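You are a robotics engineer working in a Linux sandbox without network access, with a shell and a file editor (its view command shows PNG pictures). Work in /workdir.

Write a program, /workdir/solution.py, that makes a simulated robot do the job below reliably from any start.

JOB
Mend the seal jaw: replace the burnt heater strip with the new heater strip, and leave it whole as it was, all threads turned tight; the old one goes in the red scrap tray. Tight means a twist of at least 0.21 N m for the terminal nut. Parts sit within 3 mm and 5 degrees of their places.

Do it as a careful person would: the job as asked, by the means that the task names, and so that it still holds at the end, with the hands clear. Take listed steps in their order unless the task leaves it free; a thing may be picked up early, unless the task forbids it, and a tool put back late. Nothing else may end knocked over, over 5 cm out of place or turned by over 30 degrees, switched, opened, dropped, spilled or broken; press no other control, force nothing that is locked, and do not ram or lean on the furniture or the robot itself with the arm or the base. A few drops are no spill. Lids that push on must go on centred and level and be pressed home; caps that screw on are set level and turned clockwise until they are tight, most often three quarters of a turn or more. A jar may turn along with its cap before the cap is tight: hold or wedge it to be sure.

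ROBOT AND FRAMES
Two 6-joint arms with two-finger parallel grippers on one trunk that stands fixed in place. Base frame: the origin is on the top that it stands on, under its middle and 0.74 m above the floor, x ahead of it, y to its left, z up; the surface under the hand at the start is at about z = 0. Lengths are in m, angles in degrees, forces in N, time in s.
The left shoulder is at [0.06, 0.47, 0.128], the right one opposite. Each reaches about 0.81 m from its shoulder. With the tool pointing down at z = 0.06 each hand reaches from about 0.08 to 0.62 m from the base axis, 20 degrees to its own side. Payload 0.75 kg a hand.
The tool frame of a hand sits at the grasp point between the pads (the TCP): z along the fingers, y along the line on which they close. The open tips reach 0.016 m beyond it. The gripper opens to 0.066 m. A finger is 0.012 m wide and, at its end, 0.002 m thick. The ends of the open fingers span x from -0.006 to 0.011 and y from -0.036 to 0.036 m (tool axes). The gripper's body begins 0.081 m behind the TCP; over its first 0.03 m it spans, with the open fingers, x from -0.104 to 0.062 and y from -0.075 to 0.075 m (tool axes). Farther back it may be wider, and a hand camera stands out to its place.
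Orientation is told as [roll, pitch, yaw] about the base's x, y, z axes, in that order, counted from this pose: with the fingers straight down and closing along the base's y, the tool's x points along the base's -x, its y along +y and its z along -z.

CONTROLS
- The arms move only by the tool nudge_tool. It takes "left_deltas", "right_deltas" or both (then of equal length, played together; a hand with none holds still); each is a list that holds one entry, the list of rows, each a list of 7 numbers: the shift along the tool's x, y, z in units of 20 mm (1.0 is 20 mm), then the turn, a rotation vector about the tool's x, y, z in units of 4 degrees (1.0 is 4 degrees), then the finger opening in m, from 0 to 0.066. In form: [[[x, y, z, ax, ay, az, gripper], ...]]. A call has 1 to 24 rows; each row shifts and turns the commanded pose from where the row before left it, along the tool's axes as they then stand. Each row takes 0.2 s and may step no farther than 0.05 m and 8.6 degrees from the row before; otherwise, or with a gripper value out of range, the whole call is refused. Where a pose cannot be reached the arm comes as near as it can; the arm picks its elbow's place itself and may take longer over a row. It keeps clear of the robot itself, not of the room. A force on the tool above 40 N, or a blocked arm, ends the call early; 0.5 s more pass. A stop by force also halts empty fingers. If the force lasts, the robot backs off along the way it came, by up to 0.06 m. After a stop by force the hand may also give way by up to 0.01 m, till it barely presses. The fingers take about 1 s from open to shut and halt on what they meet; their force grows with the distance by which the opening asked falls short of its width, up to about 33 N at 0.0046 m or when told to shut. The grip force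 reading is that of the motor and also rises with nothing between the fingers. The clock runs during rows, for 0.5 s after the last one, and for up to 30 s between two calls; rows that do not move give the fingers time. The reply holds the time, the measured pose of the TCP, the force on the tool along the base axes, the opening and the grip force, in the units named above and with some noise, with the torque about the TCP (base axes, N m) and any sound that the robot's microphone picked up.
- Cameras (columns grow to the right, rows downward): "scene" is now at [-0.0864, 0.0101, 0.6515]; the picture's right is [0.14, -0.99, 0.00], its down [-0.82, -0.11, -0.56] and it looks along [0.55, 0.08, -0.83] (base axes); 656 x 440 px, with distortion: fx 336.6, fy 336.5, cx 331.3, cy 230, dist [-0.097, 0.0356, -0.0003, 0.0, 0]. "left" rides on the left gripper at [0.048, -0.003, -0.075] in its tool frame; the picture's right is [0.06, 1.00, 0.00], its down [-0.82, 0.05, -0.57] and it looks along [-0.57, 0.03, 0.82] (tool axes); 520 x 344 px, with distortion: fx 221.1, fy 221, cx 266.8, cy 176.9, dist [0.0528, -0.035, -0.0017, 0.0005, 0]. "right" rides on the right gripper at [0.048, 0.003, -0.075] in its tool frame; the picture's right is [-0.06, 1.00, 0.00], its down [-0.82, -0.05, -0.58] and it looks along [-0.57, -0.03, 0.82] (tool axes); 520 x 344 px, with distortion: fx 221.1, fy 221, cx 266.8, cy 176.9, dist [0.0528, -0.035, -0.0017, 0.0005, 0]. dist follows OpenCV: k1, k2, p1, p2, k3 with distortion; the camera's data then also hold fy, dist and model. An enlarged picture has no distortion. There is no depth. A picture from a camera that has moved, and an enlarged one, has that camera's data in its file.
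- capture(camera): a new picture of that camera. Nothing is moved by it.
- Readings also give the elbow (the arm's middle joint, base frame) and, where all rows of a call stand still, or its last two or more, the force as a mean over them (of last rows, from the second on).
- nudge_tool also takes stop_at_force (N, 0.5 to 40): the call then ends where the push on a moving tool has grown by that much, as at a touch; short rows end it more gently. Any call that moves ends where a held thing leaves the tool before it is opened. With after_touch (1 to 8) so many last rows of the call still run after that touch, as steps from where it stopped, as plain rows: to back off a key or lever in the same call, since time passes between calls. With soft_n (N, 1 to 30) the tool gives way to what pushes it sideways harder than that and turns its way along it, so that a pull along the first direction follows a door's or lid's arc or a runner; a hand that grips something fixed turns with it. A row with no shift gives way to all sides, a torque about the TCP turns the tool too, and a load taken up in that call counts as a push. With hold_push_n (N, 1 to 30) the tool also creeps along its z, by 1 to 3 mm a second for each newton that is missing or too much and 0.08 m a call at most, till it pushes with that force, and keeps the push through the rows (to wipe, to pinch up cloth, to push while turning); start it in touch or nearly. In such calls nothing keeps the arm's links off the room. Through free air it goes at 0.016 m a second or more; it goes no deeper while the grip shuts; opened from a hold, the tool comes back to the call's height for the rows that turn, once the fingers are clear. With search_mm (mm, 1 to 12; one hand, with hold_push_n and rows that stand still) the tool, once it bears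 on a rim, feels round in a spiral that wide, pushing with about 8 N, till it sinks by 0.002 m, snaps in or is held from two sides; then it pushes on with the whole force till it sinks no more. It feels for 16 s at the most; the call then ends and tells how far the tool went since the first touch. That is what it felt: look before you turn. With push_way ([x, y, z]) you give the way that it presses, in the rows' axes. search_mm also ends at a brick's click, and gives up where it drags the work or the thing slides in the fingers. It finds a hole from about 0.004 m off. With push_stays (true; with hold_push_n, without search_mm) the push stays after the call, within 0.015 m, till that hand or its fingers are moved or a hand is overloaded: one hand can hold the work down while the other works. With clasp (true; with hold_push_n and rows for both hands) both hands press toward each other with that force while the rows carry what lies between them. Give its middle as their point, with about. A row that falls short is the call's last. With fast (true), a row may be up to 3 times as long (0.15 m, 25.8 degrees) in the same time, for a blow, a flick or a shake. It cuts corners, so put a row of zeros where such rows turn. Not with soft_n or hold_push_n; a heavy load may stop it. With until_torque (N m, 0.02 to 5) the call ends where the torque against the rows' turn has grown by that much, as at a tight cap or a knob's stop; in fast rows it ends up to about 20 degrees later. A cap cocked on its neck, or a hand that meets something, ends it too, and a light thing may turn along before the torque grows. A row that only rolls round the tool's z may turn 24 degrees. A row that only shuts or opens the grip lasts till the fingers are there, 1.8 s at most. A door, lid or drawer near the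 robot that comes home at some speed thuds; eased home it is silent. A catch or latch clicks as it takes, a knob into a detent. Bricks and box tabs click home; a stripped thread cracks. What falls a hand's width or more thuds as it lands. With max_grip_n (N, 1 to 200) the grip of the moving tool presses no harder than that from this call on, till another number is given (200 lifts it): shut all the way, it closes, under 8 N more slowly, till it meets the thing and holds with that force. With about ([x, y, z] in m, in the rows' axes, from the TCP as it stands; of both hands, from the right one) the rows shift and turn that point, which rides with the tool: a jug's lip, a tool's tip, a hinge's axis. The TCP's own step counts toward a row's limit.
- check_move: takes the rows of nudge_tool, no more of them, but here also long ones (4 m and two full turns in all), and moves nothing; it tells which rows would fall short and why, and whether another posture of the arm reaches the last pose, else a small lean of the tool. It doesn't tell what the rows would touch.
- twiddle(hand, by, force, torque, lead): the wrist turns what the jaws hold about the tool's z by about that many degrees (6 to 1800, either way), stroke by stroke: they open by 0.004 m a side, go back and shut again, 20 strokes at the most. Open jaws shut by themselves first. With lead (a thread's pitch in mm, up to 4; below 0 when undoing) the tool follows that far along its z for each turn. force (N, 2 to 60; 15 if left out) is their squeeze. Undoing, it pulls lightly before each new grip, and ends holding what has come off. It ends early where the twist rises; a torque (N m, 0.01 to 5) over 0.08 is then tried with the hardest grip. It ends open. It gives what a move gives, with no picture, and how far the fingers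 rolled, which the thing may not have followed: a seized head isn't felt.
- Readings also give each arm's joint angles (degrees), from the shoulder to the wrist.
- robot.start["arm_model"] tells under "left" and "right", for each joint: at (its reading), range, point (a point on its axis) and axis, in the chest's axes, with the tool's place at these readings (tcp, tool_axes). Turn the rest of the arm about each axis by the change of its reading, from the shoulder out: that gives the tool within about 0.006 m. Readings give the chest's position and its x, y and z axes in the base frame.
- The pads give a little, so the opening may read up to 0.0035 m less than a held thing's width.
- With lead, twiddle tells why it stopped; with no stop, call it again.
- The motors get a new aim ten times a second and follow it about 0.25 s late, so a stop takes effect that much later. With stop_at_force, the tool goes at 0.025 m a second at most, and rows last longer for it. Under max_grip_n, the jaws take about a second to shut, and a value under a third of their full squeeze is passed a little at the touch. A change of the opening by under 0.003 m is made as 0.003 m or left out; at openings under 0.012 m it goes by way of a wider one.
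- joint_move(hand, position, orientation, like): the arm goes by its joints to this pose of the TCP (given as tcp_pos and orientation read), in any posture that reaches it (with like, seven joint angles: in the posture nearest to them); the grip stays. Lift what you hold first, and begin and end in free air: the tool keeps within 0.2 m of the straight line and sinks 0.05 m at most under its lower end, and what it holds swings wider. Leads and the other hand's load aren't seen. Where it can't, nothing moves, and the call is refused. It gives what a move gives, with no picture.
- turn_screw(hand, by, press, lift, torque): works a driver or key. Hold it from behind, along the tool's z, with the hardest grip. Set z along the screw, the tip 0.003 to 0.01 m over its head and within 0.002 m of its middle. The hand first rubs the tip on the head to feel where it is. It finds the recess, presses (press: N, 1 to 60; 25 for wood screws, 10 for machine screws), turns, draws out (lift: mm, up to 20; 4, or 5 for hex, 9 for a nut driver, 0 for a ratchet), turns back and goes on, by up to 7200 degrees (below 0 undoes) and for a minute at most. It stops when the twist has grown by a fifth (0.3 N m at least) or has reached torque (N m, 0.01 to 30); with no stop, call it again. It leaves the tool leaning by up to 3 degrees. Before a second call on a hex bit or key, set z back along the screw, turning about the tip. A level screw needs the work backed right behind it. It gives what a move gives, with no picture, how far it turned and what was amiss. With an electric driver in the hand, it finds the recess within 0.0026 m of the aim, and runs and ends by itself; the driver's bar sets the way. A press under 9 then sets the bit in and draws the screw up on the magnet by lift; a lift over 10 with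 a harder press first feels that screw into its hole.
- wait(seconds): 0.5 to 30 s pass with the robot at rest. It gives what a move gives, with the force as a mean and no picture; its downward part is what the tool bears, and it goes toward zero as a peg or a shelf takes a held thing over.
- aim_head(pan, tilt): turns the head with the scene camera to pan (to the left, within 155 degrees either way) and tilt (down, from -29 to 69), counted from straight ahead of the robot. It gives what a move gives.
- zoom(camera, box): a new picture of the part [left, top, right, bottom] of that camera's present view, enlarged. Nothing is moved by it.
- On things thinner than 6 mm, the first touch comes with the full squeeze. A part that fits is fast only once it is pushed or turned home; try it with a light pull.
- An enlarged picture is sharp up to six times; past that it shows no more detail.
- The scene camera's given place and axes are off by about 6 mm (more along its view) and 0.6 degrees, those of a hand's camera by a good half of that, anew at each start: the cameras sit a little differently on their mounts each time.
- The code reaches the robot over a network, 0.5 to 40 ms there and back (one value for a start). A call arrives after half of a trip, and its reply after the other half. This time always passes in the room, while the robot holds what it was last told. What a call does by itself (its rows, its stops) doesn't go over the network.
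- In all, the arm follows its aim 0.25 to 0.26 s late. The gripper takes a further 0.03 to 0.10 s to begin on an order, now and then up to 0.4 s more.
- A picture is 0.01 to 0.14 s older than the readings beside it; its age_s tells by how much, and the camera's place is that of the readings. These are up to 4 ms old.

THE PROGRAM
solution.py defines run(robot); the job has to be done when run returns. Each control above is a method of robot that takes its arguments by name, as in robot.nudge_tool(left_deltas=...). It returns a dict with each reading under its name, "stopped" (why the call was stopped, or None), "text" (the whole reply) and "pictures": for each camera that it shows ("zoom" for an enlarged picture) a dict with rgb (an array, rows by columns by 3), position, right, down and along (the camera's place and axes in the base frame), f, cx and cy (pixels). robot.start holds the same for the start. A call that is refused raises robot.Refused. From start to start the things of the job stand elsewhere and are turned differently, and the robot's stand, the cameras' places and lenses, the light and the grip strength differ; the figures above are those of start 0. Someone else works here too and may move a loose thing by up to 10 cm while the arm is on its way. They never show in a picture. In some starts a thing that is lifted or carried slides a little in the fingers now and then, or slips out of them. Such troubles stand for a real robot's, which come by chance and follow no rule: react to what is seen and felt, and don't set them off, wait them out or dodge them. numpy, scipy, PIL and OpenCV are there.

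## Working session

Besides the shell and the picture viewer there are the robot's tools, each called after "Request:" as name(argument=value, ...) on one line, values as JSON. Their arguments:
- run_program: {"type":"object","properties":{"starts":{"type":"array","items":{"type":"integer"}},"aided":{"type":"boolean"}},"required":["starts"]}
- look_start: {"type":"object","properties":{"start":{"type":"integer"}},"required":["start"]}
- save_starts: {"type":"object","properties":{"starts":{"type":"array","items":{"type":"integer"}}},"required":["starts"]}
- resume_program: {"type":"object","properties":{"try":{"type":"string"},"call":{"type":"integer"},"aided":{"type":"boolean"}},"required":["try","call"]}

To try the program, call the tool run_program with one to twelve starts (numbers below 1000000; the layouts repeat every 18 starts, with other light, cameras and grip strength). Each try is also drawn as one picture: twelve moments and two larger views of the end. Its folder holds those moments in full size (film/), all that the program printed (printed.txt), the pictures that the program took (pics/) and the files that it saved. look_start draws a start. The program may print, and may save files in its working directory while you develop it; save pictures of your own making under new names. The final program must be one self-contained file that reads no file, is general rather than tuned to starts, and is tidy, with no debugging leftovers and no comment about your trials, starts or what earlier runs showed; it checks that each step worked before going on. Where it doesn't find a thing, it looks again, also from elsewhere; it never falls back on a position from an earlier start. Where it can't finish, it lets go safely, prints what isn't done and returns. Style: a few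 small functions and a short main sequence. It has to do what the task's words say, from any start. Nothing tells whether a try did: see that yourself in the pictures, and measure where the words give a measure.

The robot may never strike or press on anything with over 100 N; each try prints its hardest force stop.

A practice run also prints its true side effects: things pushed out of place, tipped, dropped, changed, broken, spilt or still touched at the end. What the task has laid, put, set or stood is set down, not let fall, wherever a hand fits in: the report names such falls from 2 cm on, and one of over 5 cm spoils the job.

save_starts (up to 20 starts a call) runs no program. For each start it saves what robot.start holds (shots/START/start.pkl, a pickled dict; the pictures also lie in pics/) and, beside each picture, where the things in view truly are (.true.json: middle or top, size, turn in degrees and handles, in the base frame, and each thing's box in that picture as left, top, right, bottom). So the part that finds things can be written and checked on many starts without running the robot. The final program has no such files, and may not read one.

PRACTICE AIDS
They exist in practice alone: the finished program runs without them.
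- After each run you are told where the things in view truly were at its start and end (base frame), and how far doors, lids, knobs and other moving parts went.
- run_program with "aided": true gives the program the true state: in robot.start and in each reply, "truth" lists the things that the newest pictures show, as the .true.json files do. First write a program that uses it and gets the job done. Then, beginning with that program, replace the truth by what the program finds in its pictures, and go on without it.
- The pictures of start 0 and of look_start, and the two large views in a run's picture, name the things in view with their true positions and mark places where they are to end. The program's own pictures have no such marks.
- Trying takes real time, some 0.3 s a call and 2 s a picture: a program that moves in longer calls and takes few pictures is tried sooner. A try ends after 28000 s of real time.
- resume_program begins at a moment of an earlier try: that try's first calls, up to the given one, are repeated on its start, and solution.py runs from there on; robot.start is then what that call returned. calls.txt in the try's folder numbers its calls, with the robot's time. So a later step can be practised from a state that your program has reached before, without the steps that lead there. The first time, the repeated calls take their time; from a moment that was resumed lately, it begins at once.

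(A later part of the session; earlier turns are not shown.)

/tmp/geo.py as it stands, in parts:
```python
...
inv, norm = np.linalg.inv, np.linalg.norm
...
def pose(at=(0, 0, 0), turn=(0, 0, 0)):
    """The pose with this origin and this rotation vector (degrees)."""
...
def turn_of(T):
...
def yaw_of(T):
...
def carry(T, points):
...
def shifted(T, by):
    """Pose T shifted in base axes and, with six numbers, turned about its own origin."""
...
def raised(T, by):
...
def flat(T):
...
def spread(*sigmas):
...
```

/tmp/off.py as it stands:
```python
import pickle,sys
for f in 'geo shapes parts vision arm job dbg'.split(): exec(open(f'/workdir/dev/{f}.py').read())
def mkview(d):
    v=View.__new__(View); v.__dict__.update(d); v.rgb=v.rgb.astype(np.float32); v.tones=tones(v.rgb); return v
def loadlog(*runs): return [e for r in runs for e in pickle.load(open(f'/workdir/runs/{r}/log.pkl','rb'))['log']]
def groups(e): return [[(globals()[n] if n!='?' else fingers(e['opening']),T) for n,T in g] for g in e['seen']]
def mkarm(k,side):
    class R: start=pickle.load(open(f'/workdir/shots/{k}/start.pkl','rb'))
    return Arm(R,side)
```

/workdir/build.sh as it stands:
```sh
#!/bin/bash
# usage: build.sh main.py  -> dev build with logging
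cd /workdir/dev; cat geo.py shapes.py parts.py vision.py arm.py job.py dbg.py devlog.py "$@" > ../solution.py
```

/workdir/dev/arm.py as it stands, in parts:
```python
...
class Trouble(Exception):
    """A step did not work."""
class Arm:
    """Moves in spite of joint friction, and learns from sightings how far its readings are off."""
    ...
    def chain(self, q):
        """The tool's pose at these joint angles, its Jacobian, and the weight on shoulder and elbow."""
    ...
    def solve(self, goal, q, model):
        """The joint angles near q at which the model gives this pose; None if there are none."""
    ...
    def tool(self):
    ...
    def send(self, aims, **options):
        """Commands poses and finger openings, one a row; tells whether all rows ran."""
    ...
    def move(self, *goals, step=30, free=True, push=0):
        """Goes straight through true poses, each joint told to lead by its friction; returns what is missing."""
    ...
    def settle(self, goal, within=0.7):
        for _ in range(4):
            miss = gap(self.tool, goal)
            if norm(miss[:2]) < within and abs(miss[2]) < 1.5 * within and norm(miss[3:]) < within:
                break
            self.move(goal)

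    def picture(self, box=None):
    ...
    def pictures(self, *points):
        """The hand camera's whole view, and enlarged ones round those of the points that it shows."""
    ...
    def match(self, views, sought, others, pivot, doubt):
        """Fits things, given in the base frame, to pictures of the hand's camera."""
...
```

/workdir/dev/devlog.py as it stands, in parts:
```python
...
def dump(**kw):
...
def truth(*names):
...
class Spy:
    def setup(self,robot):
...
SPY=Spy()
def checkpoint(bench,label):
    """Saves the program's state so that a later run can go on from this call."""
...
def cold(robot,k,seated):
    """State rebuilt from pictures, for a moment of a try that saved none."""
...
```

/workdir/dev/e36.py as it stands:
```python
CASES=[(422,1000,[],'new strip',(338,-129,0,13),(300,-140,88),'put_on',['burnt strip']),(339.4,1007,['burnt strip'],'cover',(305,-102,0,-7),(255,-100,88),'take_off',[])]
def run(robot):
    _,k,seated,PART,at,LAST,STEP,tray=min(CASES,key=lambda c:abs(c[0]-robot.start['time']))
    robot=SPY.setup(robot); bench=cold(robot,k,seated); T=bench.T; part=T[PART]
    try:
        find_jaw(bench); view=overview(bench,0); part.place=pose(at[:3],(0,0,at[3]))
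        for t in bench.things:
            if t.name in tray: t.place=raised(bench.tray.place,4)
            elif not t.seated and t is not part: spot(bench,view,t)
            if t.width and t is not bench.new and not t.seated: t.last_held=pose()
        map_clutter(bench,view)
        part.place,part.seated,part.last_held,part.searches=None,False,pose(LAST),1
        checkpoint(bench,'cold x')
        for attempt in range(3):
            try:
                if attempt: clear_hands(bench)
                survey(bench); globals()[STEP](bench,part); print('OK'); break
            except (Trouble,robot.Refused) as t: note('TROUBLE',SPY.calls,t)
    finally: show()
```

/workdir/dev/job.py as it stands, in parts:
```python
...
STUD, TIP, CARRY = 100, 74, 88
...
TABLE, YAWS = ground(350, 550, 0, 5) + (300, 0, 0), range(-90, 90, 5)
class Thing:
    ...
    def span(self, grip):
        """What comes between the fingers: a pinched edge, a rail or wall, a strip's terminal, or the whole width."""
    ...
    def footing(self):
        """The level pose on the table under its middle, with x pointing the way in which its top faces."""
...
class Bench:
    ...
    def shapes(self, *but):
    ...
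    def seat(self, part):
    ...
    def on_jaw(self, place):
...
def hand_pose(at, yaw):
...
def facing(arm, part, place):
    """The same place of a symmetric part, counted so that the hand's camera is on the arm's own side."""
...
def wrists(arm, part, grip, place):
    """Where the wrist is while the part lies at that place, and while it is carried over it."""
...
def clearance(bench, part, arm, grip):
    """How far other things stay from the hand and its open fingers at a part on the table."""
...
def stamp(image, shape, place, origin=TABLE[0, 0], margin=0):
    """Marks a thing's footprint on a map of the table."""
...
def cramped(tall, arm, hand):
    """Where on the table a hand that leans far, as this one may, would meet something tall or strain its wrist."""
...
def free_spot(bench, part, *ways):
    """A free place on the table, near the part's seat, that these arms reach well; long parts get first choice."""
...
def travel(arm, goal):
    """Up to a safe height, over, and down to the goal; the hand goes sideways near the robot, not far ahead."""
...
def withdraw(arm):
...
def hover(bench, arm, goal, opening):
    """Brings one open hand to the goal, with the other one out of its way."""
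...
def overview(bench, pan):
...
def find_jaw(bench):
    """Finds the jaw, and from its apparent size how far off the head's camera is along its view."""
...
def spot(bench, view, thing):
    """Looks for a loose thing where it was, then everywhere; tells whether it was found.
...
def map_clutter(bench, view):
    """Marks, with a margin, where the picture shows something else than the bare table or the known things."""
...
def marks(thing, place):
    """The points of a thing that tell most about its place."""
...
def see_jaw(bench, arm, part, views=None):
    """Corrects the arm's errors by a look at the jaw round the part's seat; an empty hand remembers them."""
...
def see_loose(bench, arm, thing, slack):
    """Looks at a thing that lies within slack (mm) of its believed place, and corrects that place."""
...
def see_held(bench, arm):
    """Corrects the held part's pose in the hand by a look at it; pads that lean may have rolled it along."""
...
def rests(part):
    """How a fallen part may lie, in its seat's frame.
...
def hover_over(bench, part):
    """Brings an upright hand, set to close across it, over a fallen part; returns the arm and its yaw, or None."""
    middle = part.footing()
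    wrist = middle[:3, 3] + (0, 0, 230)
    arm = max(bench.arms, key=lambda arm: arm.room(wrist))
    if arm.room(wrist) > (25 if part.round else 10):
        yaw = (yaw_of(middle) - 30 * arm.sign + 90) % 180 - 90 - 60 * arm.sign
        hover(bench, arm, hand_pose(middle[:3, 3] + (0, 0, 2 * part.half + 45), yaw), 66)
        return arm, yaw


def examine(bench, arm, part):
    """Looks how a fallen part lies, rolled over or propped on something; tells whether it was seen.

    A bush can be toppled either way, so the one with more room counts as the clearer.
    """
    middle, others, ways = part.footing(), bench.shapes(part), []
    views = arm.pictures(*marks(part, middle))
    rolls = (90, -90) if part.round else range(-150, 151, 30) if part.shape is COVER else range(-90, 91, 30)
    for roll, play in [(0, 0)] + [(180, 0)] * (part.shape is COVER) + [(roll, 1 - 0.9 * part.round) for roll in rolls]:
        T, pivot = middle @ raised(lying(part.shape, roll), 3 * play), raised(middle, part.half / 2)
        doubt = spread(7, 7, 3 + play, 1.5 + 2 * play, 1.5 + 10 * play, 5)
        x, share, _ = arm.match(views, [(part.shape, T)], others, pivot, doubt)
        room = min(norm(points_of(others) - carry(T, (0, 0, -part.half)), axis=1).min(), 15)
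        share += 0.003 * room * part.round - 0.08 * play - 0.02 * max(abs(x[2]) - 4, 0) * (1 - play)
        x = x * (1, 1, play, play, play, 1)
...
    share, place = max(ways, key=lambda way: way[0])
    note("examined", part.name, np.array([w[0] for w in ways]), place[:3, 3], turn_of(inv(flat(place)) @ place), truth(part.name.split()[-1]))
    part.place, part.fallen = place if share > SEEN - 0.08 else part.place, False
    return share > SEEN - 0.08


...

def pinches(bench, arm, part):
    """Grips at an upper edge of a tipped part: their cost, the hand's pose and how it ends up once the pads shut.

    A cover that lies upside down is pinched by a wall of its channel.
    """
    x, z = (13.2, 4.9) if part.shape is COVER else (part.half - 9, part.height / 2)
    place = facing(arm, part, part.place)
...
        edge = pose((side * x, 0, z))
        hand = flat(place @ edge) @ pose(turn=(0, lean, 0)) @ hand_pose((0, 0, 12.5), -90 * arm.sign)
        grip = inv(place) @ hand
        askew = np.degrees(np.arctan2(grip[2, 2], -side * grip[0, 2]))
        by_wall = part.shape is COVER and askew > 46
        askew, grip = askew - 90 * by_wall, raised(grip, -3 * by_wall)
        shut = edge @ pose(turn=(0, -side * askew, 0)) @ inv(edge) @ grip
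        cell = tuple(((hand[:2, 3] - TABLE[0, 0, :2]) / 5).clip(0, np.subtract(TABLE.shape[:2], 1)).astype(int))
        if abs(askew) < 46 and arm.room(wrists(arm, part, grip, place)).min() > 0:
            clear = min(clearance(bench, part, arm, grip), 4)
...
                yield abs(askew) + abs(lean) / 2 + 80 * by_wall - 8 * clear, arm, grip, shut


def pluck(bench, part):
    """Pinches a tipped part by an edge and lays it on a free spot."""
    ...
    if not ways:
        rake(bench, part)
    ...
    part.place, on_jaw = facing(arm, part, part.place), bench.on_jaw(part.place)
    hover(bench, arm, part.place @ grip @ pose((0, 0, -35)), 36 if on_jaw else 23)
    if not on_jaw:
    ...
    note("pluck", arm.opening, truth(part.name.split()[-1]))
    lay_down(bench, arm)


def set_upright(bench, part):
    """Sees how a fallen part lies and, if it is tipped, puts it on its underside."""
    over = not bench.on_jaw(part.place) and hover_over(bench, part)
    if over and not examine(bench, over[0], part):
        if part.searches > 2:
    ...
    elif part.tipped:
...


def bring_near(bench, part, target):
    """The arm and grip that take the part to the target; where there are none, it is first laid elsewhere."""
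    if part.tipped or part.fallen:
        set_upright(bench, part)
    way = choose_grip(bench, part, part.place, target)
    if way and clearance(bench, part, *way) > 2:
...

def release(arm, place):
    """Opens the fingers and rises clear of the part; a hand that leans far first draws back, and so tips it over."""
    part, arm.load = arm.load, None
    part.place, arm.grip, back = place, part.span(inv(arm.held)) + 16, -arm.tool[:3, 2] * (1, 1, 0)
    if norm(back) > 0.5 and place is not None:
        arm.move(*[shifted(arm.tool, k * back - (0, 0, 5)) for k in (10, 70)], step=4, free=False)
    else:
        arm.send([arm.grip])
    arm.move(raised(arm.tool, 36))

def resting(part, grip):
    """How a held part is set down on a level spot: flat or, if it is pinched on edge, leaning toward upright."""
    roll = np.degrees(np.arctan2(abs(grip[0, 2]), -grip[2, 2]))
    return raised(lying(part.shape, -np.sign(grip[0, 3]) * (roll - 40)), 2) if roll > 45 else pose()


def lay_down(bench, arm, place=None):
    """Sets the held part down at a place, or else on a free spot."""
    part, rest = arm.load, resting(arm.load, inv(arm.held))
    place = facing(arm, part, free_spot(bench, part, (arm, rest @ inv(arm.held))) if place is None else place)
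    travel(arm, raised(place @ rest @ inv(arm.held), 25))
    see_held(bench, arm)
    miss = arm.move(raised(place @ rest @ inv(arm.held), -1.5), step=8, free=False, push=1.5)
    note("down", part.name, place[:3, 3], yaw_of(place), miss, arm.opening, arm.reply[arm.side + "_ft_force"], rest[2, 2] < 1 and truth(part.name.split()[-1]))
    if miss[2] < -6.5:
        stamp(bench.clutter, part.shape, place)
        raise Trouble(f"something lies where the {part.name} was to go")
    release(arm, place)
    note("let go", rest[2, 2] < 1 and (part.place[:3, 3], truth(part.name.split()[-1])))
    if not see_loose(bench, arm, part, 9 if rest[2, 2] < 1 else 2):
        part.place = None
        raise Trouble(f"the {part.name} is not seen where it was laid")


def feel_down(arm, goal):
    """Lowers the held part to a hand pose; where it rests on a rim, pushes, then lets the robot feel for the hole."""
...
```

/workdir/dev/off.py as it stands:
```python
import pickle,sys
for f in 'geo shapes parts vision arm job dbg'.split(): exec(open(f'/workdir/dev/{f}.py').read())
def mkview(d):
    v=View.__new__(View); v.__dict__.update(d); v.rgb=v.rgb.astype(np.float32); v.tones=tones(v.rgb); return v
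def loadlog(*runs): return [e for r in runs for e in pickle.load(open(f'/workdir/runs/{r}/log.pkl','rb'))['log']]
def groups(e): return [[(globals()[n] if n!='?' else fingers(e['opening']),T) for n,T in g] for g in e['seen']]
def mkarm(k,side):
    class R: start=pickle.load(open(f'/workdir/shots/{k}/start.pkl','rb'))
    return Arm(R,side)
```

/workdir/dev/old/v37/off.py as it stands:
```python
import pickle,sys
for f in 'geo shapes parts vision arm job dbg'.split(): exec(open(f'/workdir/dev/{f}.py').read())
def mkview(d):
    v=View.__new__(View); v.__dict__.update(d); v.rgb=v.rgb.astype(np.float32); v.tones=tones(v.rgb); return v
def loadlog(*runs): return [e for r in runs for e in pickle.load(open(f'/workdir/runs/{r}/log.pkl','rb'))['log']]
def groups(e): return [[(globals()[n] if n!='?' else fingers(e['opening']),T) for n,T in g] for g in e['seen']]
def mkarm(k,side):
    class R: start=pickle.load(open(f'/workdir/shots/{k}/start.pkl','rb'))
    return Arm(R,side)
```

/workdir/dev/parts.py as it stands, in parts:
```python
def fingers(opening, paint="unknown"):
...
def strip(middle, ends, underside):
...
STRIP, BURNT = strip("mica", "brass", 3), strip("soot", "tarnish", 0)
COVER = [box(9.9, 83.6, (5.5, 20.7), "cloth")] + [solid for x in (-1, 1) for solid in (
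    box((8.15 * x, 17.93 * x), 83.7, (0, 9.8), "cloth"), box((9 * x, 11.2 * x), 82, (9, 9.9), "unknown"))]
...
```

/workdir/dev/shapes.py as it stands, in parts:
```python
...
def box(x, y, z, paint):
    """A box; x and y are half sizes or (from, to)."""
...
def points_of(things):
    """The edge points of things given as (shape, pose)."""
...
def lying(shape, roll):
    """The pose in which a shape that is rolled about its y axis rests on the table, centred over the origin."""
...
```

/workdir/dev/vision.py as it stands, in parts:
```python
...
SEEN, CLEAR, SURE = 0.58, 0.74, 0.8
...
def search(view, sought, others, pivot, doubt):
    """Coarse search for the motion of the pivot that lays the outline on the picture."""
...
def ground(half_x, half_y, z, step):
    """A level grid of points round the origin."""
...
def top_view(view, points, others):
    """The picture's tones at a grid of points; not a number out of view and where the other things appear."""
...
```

View /tmp/m.jpg

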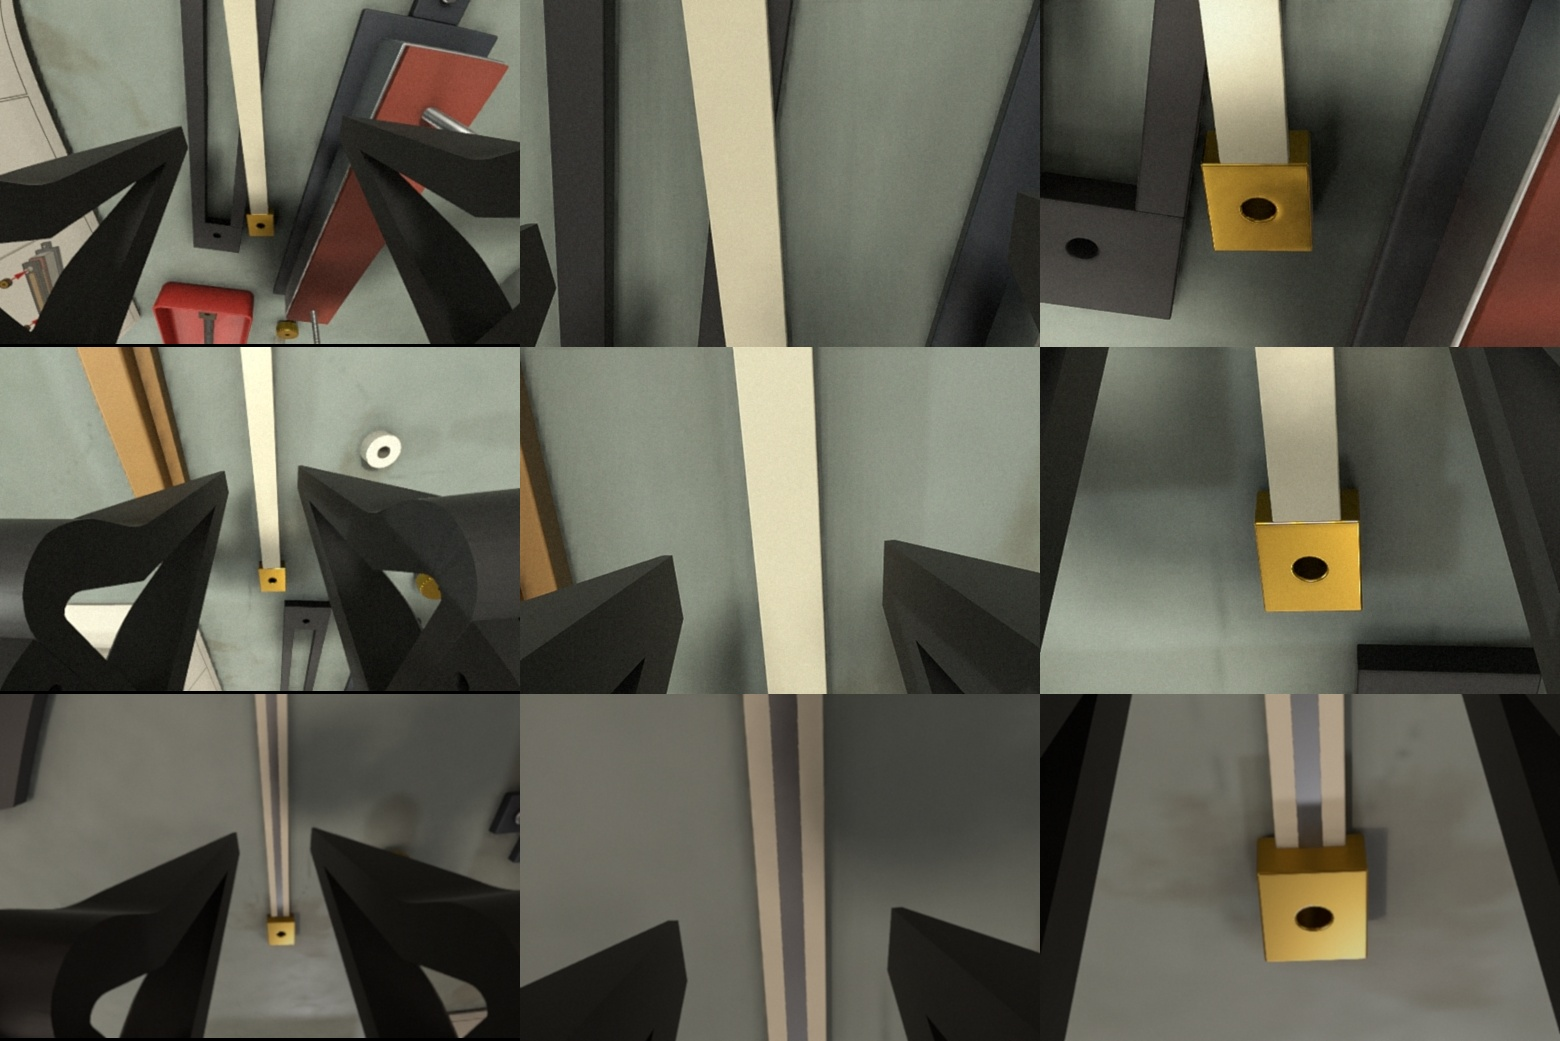

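```bash
cd /workdir; mkdir -p dev/old/v38; cp dev/*.py dev/old/v38/; python3 - <<'E'
import re
p='/workdir/dev/job.py'; s=open(p).read()
def rep(a,b):
    global s
    assert s.count(a)==1,(s.count(a),a); s=s.replace(a,b)
def repf(name,new):
    global s
    m=re.search(r'^def %s\(.*?(?=^\n\n(def |# ---))'%name,s,re.S|re.M); assert m,name
    s=s[:m.start()]+new.strip('\n')+'\n'+s[m.end():]
repf('examine','''
def best_roll(arm, views, part, others, rolls):
    """The share found and the place for the best of the rolls; each comes with the play that a prop would allow.

    A bush can be toppled either way, so the one with more room counts as the clearer.
    """
    middle, ways = part.footing(), []
    for roll, play in rolls:
        T, pivot = middle @ raised(lying(part.shape, roll), 3 * play), raised(middle, part.half / 2)
        doubt = spread(7, 7, 3 + play, 1.5 + 2 * play, 1.5 + 10 * play, 5)
        x, share, _ = arm.match(views, [(part.shape, T)], others, pivot, doubt)
        room = min(norm(points_of(others) - carry(T, (0, 0, -part.half)), axis=1).min(), 15)
        share += 0.003 * room * part.round - 0.08 * play - 0.02 * max(abs(x[2]) - 4, 0) * (1 - play)
        x = x * (1, 1, play, play, play, 1)
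        ways.append((share, pivot @ pose(x[:3], x[3:]) @ inv(pivot) @ T))
    note("rolls", np.array([w[0] for w in ways]))
    return max(ways, key=lambda way: way[0])


def shows_wire(arm, view, place):
    """Whether the new strip at that place shows its heating wire, which runs along the middle of its top."""
    points = carry(inv(arm.tool @ arm.mount) @ place, ground(5, 80, 3.7, 5))
    left, middle, right = top_view(view, points, [(fingers(arm.opening), inv(arm.mount))])
    contrast = np.minimum(norm(middle - left, axis=-1), norm(middle - right, axis=-1))
    note("wire", np.nanmedian(contrast))
    return not np.nanmedian(contrast) < 0.06


def examine(bench, arm, part):
    """Looks how a fallen part lies, rolled over or propped on something; tells whether it was seen."""
    views, others = arm.pictures(*marks(part, part.footing())), bench.shapes(part)
    rolls = (90, -90) if part.round else range(-150, 151, 30) if part.shape is COVER else range(-90, 91, 30)
    rolls = [(0, 0)] + [(180, 0)] * (part.shape is COVER) + [(roll, 1 - 0.9 * part.round) for roll in rolls]
    share, place = best_roll(arm, views, part, others, rolls)
    if part.shape is STRIP and place[2, 2] > 0.68 and not shows_wire(arm, views[0], place):
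        share, place = best_roll(arm, views, part, others, [(180, 0), (180, 1)])
    note("examined", part.name, place[:3, 3], turn_of(inv(flat(place)) @ place), truth(part.name.split()[-1]))
    part.place, part.fallen = place if share > SEEN - 0.08 else part.place, False
    return share > SEEN - 0.08
''')
rep("    A cover that lies upside down is pinched by a wall of its channel.","    Upside down, the cover is pinched by a wall of its channel, and the strip across its width.")
rep("by_wall = part.shape is COVER and askew > 46","by_wall = part.shape in (COVER, STRIP) and askew > 46")
rep('''    part.place, arm.grip, back = place, part.span(inv(arm.held)) + 16, -arm.tool[:3, 2] * (1, 1, 0)
    if norm(back) > 0.5 and place is not None:
''','''    part.place, span, back = place, part.span(inv(arm.held)), -arm.tool[:3, 2] * (1, 1, 0)
    if norm(back) > 0.5 and place is not None:
        arm.grip = span + (6 if span == 14 else 16)
''')
rep("        arm.send([arm.grip])\n","        arm.send([span + 16])\n")
rep('''    if not see_loose(bench, arm, part, 9 if rest[2, 2] < 1 else 2):
''','''    part.fallen = rest[2, 2] < 1
    if not part.fallen and not see_loose(bench, arm, part, 2):
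''')
rep("    release(arm, place)\n    note(\"let go\"","    release(arm, shifted(place, arm.tool[:3, 2] * (-20, -20, 0) * (rest[2, 2] < 1)))\n    note(\"let go\"")
rep('''    if part.tipped or part.fallen:
        set_upright(bench, part)
''','''    for _ in range(4):
        if part.tipped or part.fallen:
            set_upright(bench, part)
    if part.tipped or part.fallen:
        raise Trouble(f"the {part.name} does not stay on its underside")
''')
rep('''    over = not bench.on_jaw(part.place) and hover_over(bench, part)
''','''    over, part.fallen = not bench.on_jaw(part.place) and hover_over(bench, part), False
''')
rep("    part.place, part.fallen = place if share > SEEN - 0.08 else part.place, False\n","    part.place = place if share > SEEN - 0.08 else part.place\n")
rep('''36 if on_jaw else 23)''','''36 if on_jaw else max(part.span(grip) + 12, 23))''')
open(p,'w').write(s)
open('/workdir/dev/e37.py','w').write('''
def run(robot):
    robot=SPY.setup(robot); bench=cold(robot,1000,[]); T=bench.T; part=T['new strip']
    try:
        find_jaw(bench); view=overview(bench,0); part.place=pose((340,-127,0),(0,0,13))
        for t in bench.things:
            if t.name=='burnt strip': t.place=raised(bench.tray.place,4)
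            elif not t.seated and t is not part: spot(bench,view,t)
            if t.width and not t.seated: t.last_held=pose()
        map_clutter(bench,view); part.fallen=True
        arm=bench.arms[1]; hover(bench,arm,hand_pose(carry(bench.jaw.place,(0,0,126)),90),66); note('jaw',see_jaw(bench,arm,part))
        checkpoint(bench,'cold x')
        for k in range(3):
            if part.tipped or part.fallen: set_upright(bench,part)
    except Trouble as t: note('TROUBLE',t)
    finally: print("".join(l[:260].rstrip('\\n')+'\\n' for l in open("notes.txt") if not l.startswith(("  [","spot","cal")))); dump()
''')
E
cat > dev/t68.py <<'E'
exec(open('/workdir/dev/off.py').read())
import glob,os
out=[]
def note(*a): out.append(round(float(a[1]),2))
for run in ['071_start1000']+[os.path.basename(r) for r in sorted(glob.glob('/workdir/runs/057_*'))]:
    es=[e for e in loadlog(run) if e['side'] and [n for n,T in e['seen'][0]]==['STRIP'] and e['share']>0.8 and e['opening']>20]
    for e in es[:12 if run[:3]=='071' else 3]:
        class A: tool=e['tool']; mount=e['mount']; opening=e['opening']
        shows_wire(A,mkview(e['views'][0]),A.tool@A.mount@e['M']@e['seen'][0][0][1])
    print(run,out); out.clear()
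E
python3 dev/t68.py; ./build.sh e37.py
```

```text
071_start1000 [0.01, 0.01, 0.01, 0.01, 0.02, 0.02, 0.01, 0.01, 0.02, 0.02, 0.03, 0.04]
057_start246 [0.56, 0.51]
057_start247 [0.44, 0.26]
057_start248 [0.45, 0.44]
057_start249 [0.44, 0.39]
057_start250 [0.57, 0.54]
057_start251 [0.45, 0.33]
057_start252 [0.38, 0.27, 0.4]
057_start253 [0.37, 0.62]
057_start254 [0.5, 0.21]
057_start255 []
057_start256 [0.57, 0.48]
057_start257 [0.42, 0.36]
```

```bash
cd /workdir; sed -i 's/np.nanmedian(contrast) < 0.06/np.nanmedian(contrast) < 0.08/' dev/job.py; ./build.sh e37.py
```

```text
(no output)
```

Request:
resume_program(try="065_start1000", call=299, aided=true)

```text
start 1000: the program ran to its end; ended at 580 s after 89 calls; force stops 0; side effects: none; picture: runs/072_start1000/film.png
truly, at the start (base frame, m): new heater strip middle [0.294, -0.32, 0.005], turned 13.0 degrees; seal cover middle [0.25, -0.05, 0.047], turned -90.0 degrees; clamp frame middle [0.25, -0.05, 0.05], turned -90.0 degrees; ceramic bush middle [0.25, 0.05, 0.06], turned -90.0 degrees; terminal nut middle [0.25, 0.05, 0.073], turned -90.0 degrees; terminal nut middle [0.25, -0.15, 0.073], turned -90.0 degrees; red scrap tray top [0.36, 0.23, 0.004], turned -90.0 degrees; red scrap tray middle [0.36, 0.23, 0.015], turned -90.0 degrees; leaflet middle [0.556, -0.014, 0.133], turned -89.0 degrees
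truly, at the end (base frame, m): new heater strip middle [0.288, -0.456, 0.005], turned -28.0 degrees; seal cover middle [0.454, -0.365, 0.011], turned -90.0 degrees; clamp frame middle [0.351, -0.109, 0.004], turned -91.0 degrees; ceramic bush middle [0.253, 0.221, 0.006], turned -90.0 degrees; ceramic bush middle [0.32, -0.371, 0.006], turned -90.0 degrees; terminal nut middle [0.251, 0.167, 0.008], turned -99.0 degrees; terminal nut middle [0.248, -0.268, 0.008], turned 37.0 degrees; burnt heater strip middle [0.36, 0.236, 0.009], turned -90.0 degrees; red scrap tray top [0.36, 0.23, 0.004], turned -90.0 degrees; red scrap tray middle [0.36, 0.23, 0.015], turned -90.0 degrees
8, -0.129, 0.01], 103.0, 178), ('burnt heater strip', [0.36, 0.236, 0.009], -90.0, 0)]
pinch right [ 0.2 -0.1 -0. ] [ 0.53  0.17  0.4   0.05  0.22 -0.07]
pluck 13.2 [('new heater strip', [0.34, -0.128, 0.01], 104.0, 178), ('burnt heater strip', [0.36, 0.236, 0.009], -90.0, 0)]
down new strip [ 300. -435.    0.] -120.00000000000001 [ 0.8  -0.63 -4.85  0.41 -0.75 -0.9 ] 13.2 [-4.9, 0.1, 18.7] [('new heater strip', [0.289, -0.449, 0.01], -27.0, 147), ('burnt heater strip', [0.36, 0.236, 0.009], -90.0, 0)]
let go (array([ 303.5 , -422.23,    0.  ]), [('new heater strip', [0.289, -0.451, 0.005], -27.0, 180), ('burnt heater strip', [0.36, 0.236, 0.009], -90.0, 0)])
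rolls [0.88 0.11 0.13 0.84 0.86 0.81 0.37 0.03]
wire 0.04040337
rolls [0.94 0.88]
examined new strip [ 296.15 -441.67   10.02] [  0. 180.  -0.] [('new heater strip', [0.289, -0.451, 0.005], -27.0, 180), ('burnt heater strip', [0.36, 0.236, 0.009], -90.0, 0)]
pinch right [ 0.17 -0.02 -0.  ] [ 0.19 -1.    0.63  0.14 -0.09 -0.18]
pluck 13.2 [('new heater strip', [0.288, -0.453, 0.005], -27.0, 180), ('burnt heater strip', [0.36, 0.236, 0.009], -90.0, 0)]
down new strip [ 300. -435.    0.] -120.00000000000001 [ 0.38  1.49 -4.24  0.72 -0.46 -0.99] 13.4 [-3.9, -0.7, 14.5] [('new heater strip', [0.29, -0.452, 0.01], -27.0, 151), ('burnt heater strip', [0.36, 0.236, 0.009], -90.0, 0)]
let go (array([ 304.05, -422.43,    0.  ]), [('new heater strip', [0.289, -0.454, 0.005], -28.0, 180), ('burnt heater strip', [0.36, 0.236, 0.009], -90.0, 0)])
rolls [0.86 0.01 0.27 0.84 0.81 0.85 0.86 0.05]
wire 0.046662573
rolls [0.86 0.79]
examined new strip [ 296.62 -444.57   10.02] [  0. 180.   0.] [('new heater strip', [0.289, -0.454, 0.005], -28.0, 180), ('burnt heater strip', [0.36, 0.236, 0.009], -90.0, 0)]
pinch right [-0.11 -0.2   0.  ] [ 0.02 -0.27  0.56 -0.19 -0.13 -0.06]
pluck 13.2 [('new heater strip', [0.288, -0.456, 0.005], -28.0, 180), ('burnt heater strip', [0.36, 0.236, 0.009], -90.0, 0)]
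down new strip [ 300. -435.    0.] -120.00000000000001 [ 0.62  0.27 -5.13  0.44 -0.62 -0.87] 13.2 [-6.3, -1.0, 15.0] [('new heater strip', [0.289, -0.453, 0.01], -27.0, 145), ('burnt heater strip', [0.36, 0.236, 0.009], -90.0, 0)]
let go (array([ 304.2 , -422.54,    0.  ]), [('new heater strip', [0.288, -0.456, 0.005], -28.0, 180), ('burnt heater strip', [0.36, 0.236, 0.009], -90.0, 0)])

cost {'joint_move': (4, 5, 3), 'nudge_tool': (34, 213, 140), 'capture': (14, 15, 0), 'zoom': (35, 73, 0), 'aim_head': (2, 5, 10)} real 364
```

```bash
cd /workdir; python3 - <<'E'
import re
p='/workdir/dev/job.py'; s=open(p).read()
def rep(a,b):
    global s
    assert s.count(a)==1,(s.count(a),a); s=s.replace(a,b)
def repf(name,new):
    global s
    m=re.search(r'^def %s\(.*?(?=^\n\n(def |# ---))'%name,s,re.S|re.M); assert m,name
    s=s[:m.start()]+new.strip('\n')+'\n'+s[m.end():]
repf('pinches','''
def pinches(bench, arm, part):
    """Grips at an upper edge of a tipped part: their cost, the hand's pose and how it ends up once the pads shut.

    Upside down, the cover is pinched by a wall of its channel, and the strip across two corners of its band.
    """
    place, flipped = facing(arm, part, part.place), part.shape is STRIP and part.place[2, 2] < -0.7
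    x, z, deep = (13.2, 4.9, 3.5) if part.shape is COVER else (0, 1.9, 5.5) if flipped else (part.half - 9, 4, 3.5)
    for side, lean in product((-1, 1), range(-40, 41, 10)):
        edge = pose((side * x, 0, z))
        hand = flat(place @ edge) @ pose(turn=(0, lean, 0)) @ hand_pose((0, 0, 16 - deep), -90 * arm.sign)
        grip = inv(place) @ hand
        askew = np.degrees(np.arctan2(grip[2, 2], -side * grip[0, 2]))
        by_wall = part.shape is COVER and askew > 46
        askew, grip = askew - 90 * by_wall - 60 * flipped, raised(grip, -3 * by_wall)
        shut = edge @ pose(turn=(0, -side * askew, 0)) @ inv(edge) @ grip
        cell = tuple(((hand[:2, 3] - TABLE[0, 0, :2]) / 5).clip(0, np.subtract(TABLE.shape[:2], 1)).astype(int))
        if abs(askew) < 46 and arm.room(wrists(arm, part, grip, place)).min() > 0:
            clear = min(clearance(bench, part, arm, grip), 4)
            if clear > -6 and not cramped(bench.clutter, arm, shifted(hand, hand[:3, 3] * (-1, -1, 0)))[cell]:
                yield abs(askew) + abs(lean) / 2 + 80 * by_wall - 8 * clear, arm, grip, shut
''')
rep("max(part.span(grip) + 12, 23))","23)")
rep("    return raised(lying(part.shape, -np.sign(grip[0, 3]) * (roll - 40)), 2) if roll > 45 else pose()","    return lying(part.shape, -np.sign(grip[0, 3]) * (roll - 40)) if roll > 45 else pose()")
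repf('lay_down','''
def lay_down(bench, arm, place=None):
    """Sets the held part down at a place, or else on a free spot; one that is set on edge has yet to be examined."""
    part, rest = arm.load, resting(arm.load, inv(arm.held))
    place = facing(arm, part, free_spot(bench, part, (arm, rest @ inv(arm.held))) if place is None else place)
    travel(arm, raised(place @ rest @ inv(arm.held), 25))
    see_held(bench, arm)
    miss, on_edge = arm.move(raised(place @ rest @ inv(arm.held), -1.5), step=8, free=False, push=1.5), rest[2, 2] < 1
    note("down", part.name, place[:3, 3], yaw_of(place), miss, arm.opening, arm.reply[arm.side + "_ft_force"], on_edge and truth(part.name.split()[-1]))
    if miss[2] < -6.5 - 5 * on_edge:
        stamp(bench.clutter, part.shape, place)
        raise Trouble(f"something lies where the {part.name} was to go")
    release(arm, shifted(place, arm.tool[:3, 2] * (-20, -20, 0) * on_edge))
    note("let go", on_edge and (part.place[:3, 3], truth(part.name.split()[-1])))
    part.fallen = on_edge
    if not on_edge and not see_loose(bench, arm, part, 2):
        part.place = None
        raise Trouble(f"the {part.name} is not seen where it was laid")
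''')
open(p,'w').write(s)
E
sed -i 's/for k in range(3):/for k in range(4):/; s/l\[:260\]/l[:200]/' dev/e37.py; ./build.sh e37.py
```

```text
(no output)
```

Request:
resume_program(try="065_start1000", call=299, aided=true)

```text
start 1000: the program ran to its end; ended at 510 s after 56 calls; force stops 0; side effects: none; picture: runs/073_start1000/film.png
truly, at the start (base frame, m): new heater strip middle [0.294, -0.32, 0.005], turned 13.0 degrees; seal cover middle [0.25, -0.05, 0.047], turned -90.0 degrees; clamp frame middle [0.25, -0.05, 0.05], turned -90.0 degrees; ceramic bush middle [0.25, 0.05, 0.06], turned -90.0 degrees; terminal nut middle [0.25, 0.05, 0.073], turned -90.0 degrees; terminal nut middle [0.25, -0.15, 0.073], turned -90.0 degrees; red scrap tray top [0.36, 0.23, 0.004], turned -90.0 degrees; red scrap tray middle [0.36, 0.23, 0.015], turned -90.0 degrees; leaflet middle [0.556, -0.014, 0.133], turned -89.0 degrees
truly, at the end (base frame, m): new heater strip middle [0.3, -0.424, 0.005], turned -29.0 degrees; seal cover middle [0.454, -0.365, 0.011], turned -90.0 degrees; clamp frame middle [0.351, -0.109, 0.004], turned -91.0 degrees; ceramic bush middle [0.253, 0.221, 0.006], turned -90.0 degrees; ceramic bush middle [0.323, -0.367, 0.006], turned -87.0 degrees; terminal nut middle [0.251, 0.167, 0.008], turned -99.0 degrees; terminal nut middle [0.248, -0.268, 0.008], turned 37.0 degrees; burnt heater strip middle [0.36, 0.236, 0.009], turned -90.0 degrees; red scrap tray top [0.36, 0.23, 0.004], turned -90.0 degrees; red scrap tray middle [0.36, 0.23, 0.015], turned -90.0 degrees
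jaw 1.0642328409203008 [260.25 -42.07  -0.  ] -0.02901167238572999
jaw True
== 33 t=469.8 cold x []
rolls [0.72 0.34 0.67 0.81 0.85 0.8  0.31 0.24]
wire 0.013728317
rolls [0.67 0.72]
examined new strip [ 348.91 -122.52   17.43] [ -0.  179.9  -3.8] [('new heater strip', [0.338, -0.129, 0.01], 103.0, 178), ('burnt heater strip', [0.36, 0.236, 0.009], -90.0, 0)]
pinch right [20.18 -0.05 -0.01] [ 0.69 -0.33  0.1   0.    0.19 -0.19]
pluck 13.2 [('new heater strip', [0.338, -0.129, 0.01], 103.0, 178), ('burnt heater strip', [0.36, 0.236, 0.009], -90.0, 0)]
down new strip [ 300. -435.    0.] -120.00000000000001 [ 0.48 -1.39 -4.14  0.1  -0.11 -0.36] 13.2 [-4.5, 1.4, 12.3] [('new heater strip', [0.29, -0.441, 0.012], -29.0, 116), ('burnt heater strip', [0.
let go (array([ 305.7 , -423.42,    0.  ]), [('new heater strip', [0.3, -0.424, 0.005], -29.0, 0), ('burnt heater strip', [0.36, 0.236, 0.009], -90.0, 0)])
rolls [1.   0.1  0.35 0.92 0.92 0.92 0.3  0.34]
wire 0.4888319
examined new strip [ 309.56 -415.47    0.  ] [ 0.  0. -0.] [('new heater strip', [0.3, -0.424, 0.005], -29.0, 0), ('burnt heater strip', [0.36, 0.236, 0.009], -90.0, 0)]

cost {'joint_move': (4, 6, 3), 'nudge_tool': (16, 99, 71), 'capture': (9, 11, 0), 'zoom': (25, 64, 0), 'aim_head': (2, 5, 8)} real 222
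```

```bash
cd /workdir; grep -h "^pluck" runs/05[89]*/notes.txt runs/06[0-4]*/notes.txt | cut -c1-60 | head; python3 - <<'E'
p='/workdir/dev/job.py'; s=open(p).read()
def rep(a,b):
    global s
    assert s.count(a)==1,(s.count(a),a); s=s.replace(a,b)
rep("hand_pose(middle[:3, 3] + (0, 0, 2 * part.half + 45), yaw), 66)","hand_pose(middle[:3, 3] + (0, 0, CARRY + 14), yaw), 66)")
rep('''    wrist = middle[:3, 3] + (0, 0, 230)
    arm = max(bench.arms, key=lambda arm: arm.room(wrist))
    if arm.room(wrist) > (25 if part.round else 10):
''','''    wrist = middle[:3, 3] + [(0, 0, 230), (0, 0, CARRY + 228)]
    arm = max(bench.arms, key=lambda arm: arm.room(wrist).min())
    if arm.room(wrist).min() > (20 if part.round else 5):
''')
open(p,'w').write(s)
E
cat > dev/t69.py <<'E'
exec(open('/workdir/dev/off.py').read())
import time,collections
def note(*a): pass
def truth(*a): return 0
def DEBUG_STOP(a): pass
st=pickle.load(open('/workdir/shots/1007/start.pkl','rb'))
class R: start=st; Refused=KeyError
worst=collections.defaultdict(float)
def send(self,aims,**o):
    for a in aims:
        if np.isscalar(a): self.grip=a; self.opening=a or self.load.span(inv(self.held)); continue
        q=self.solve(a,self.q,self.chain)
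        if q is None or (q<self.range[:,0]).any() or (q>self.range[:,1]).any(): raise Trouble(f'LIMIT {None if q is None else q.round()}')
        worst['jump']=max(worst['jump'],abs(q-self.q).max()); self.q=q; self.sent=a
    return True
Arm.send=send; Arm.aim=lambda self,q,way=0: self.chain(q)[0]
see_loose=see_held=lambda *a: True
examine=lambda *a: True
rng=np.random.default_rng(1); out=collections.Counter()
def setup():
    b=Bench(R); b.jaw.place=pose((250,rng.choice([-100,-50,0,50,100]),0)); y=b.jaw.place[1,3]
    for t in b.things[2:]: t.place=b.seat(t)
    b.tray.place=pose((360,y+280*(1 if y<=0 else -1),0)); b.new.place=pose((384,y-230*(1 if y<=0 else -1),0))
    b.clutter[:]=stamp(b.clutter,[box((-70,200),190,(0,1),'unknown')],pose((552,y+30,0)))
    for a in b.arms: withdraw(a)
    return b
t0=time.time()
for k in range(70):
    b=setup(); part=[b.stack[0],b.stack[1],b.new,b.stack[2]][k%4]; part.seated=False; part.last_held=pose()
    for t in b.stack:
        if t is not part: t.place=None if 0 else pose((300+45*b.stack.index(t),-700,0)); t.seated=False; t.last_held=pose()
    jaw=k%5==0 and not part.round
    roll=rng.choice([90,-90,126,180] if part.shape is COVER else [90,-90,180] if part.shape is STRIP else [90,-90])
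    if jaw: part.place=b.seat(part)@rests(part)[16+k%2]
    else: part.place=pose((rng.uniform(110,430),b.jaw.place[1,3]+rng.uniform(-200,200),0),(0,0,rng.uniform(-30,30)))@lying(part.shape,roll)
    if not jaw and abs(part.place[0,3]-250)<60 and abs(part.place[1,3]-b.jaw.place[1,3])<260: continue
    was=part.place[:3,3].round(); worst.clear()
    try: set_upright(b,part); r='ok'
    except Trouble as t: r=str(t)
    out[r[:40]]+=1
    if 'LIMIT' in r or 'reach' in r or 'room' in r or worst['jump']>25: print(part.name,jaw,roll,was,r,round(worst['jump']))
print(out,time.time()-t0)
E
python3 dev/t69.py
```

```text
pluck 0.0 [('clamp frame', [0.15, -0.102, 0.008], -90.0, 9)]
pluck 7.2 [ 0.4  26.97 -0.42] [('clamp frame', [0.189, -0.09
pluck 7.2 [ 0.47 26.98 -0.43] [('clamp frame', [0.189, -0.09
pluck 0.0 [-1.6  17.27 -0.08] [('clamp frame', [0.341, -0.08
new strip False 90 [189. 201.  11.] LIMIT [  -2.  -24.  145.   45.   49. -175.] 14
new strip False 180 [157. 228.  10.] LIMIT [  -2.   -7.  130.   47.   48. -178.] 10
new strip False 180 [404. 131.  10.] the new strip lay out of the fingers' reach 6
cover False 180 [130. 230.  21.] LIMIT [ -10.  -16.  136.   44.   54. -182.] 15
cover False 126 [164.  59.  20.] LIMIT [ -10.  -13.  131.   42.   57. -180.] 13
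cover False 90 [416. 205.  18.] LIMIT [ -10.   -1.  118.   43.   56. -179.] 10
cover False 90 [138.  48.  18.] LIMIT [ -11.  -17.  135.   42.   57. -181.] 15
Counter({'ok': 30, 'the right bush lay on its side': 11, 'LIMIT [  -2.  -24.  145.   45.   49. -17': 1, 'LIMIT [  -2.   -7.  130.   47.   48. -17': 1, "the new strip lay out of the fingers' re": 1, 'LIMIT [ -10.  -16.  136.   44.   54. -18': 1, 'LIMIT [ -10.  -13.  131.   42.   57. -18': 1, 'LIMIT [ -10.   -1.  118.   43.   56. -17': 1, 'LIMIT [ -11.  -17.  135.   42.   57. -18': 1}) 26.00706648826599
```

```bash
cd /workdir; ls; ls dev dev/old | head -150; wc -l dev/head.py dev/geo.py dev/shapes.py dev/parts.py dev/vision.py dev/arm.py dev/job.py dev/main.py
```

```text
build.sh
dev
final.py
montage.py
pics
runs
shots
solution.py
start0
dev:
arm.py
b1.py
b2.py
b3.py
b4.py
b5.py
b6.py
b7.py
b8.py
b9.py
ba.py
ba1.pkl
ba2.pkl
cheat.py
dbg.py
devlog.py
e10.py
e11.py
e12.py
e20.py
e21.py
e22.py
e23.py
e24.py
e25.py
e26.py
e27.py
e28.py
e29.py
e3.py
e30.py
e31.py
e32.py
e33.py
e34.py
e35.py
e36.py
e37.py
e4.py
e5.py
e6.py
e7.py
e8.py
e9.py
flip.py
geo.py
head.py
inject.py
inject2.py
items1.pkl
items2.pkl
job.py
main.py
obs4.pkl
off.py
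old
parts.py
parts_rib.py
s1.py
s2.py
s3.py
s4.py
s5.py
s6.py
s7.py
s8.py
s9.py
scanset.pkl
shapes.py
st.py
t20.py
t21.py
t22.py
t23.py
t24.py
t25.py
t26.py
t27.py
t28.py
t29.py
t30.py
t31.py
t32.py
t33.py
t34.py
t35.py
t36.py
t37.py
t38.py
t60.py
t61.py
t62.py
t63.py
t64.py
t65.py
t66.py
t67.py
t68.py
t69.py
vision.py

dev/old:
arm.py
arm0.py
arm_020.py
b1.py
b2.py
b3.py
b4.py
b5.py
b6.py
b7.py
b8.py
b9.py
ba.py
cheat.py
dbg.py
devlog.py
e1.py
e10.py
e11.py
e2.py
e3.py
e4.py
e5.py
e6.py
e7.py
e8.py
e9.py
exp_base.py
geo.py
job.py
job_020.py
job_022.py
off.py
parts.py
parts_rib.py
s1.py
s2.py
s3.py
s4.py
s5.py
shapes.py
t1.py
t2.py
t3.py
t4.py
t5.py
t6.py
    6 dev/head.py
   59 dev/geo.py
   53 dev/shapes.py
   29 dev/parts.py
  221 dev/vision.py
  222 dev/arm.py
 1022 dev/job.py
   11 dev/main.py
 1623 total
```

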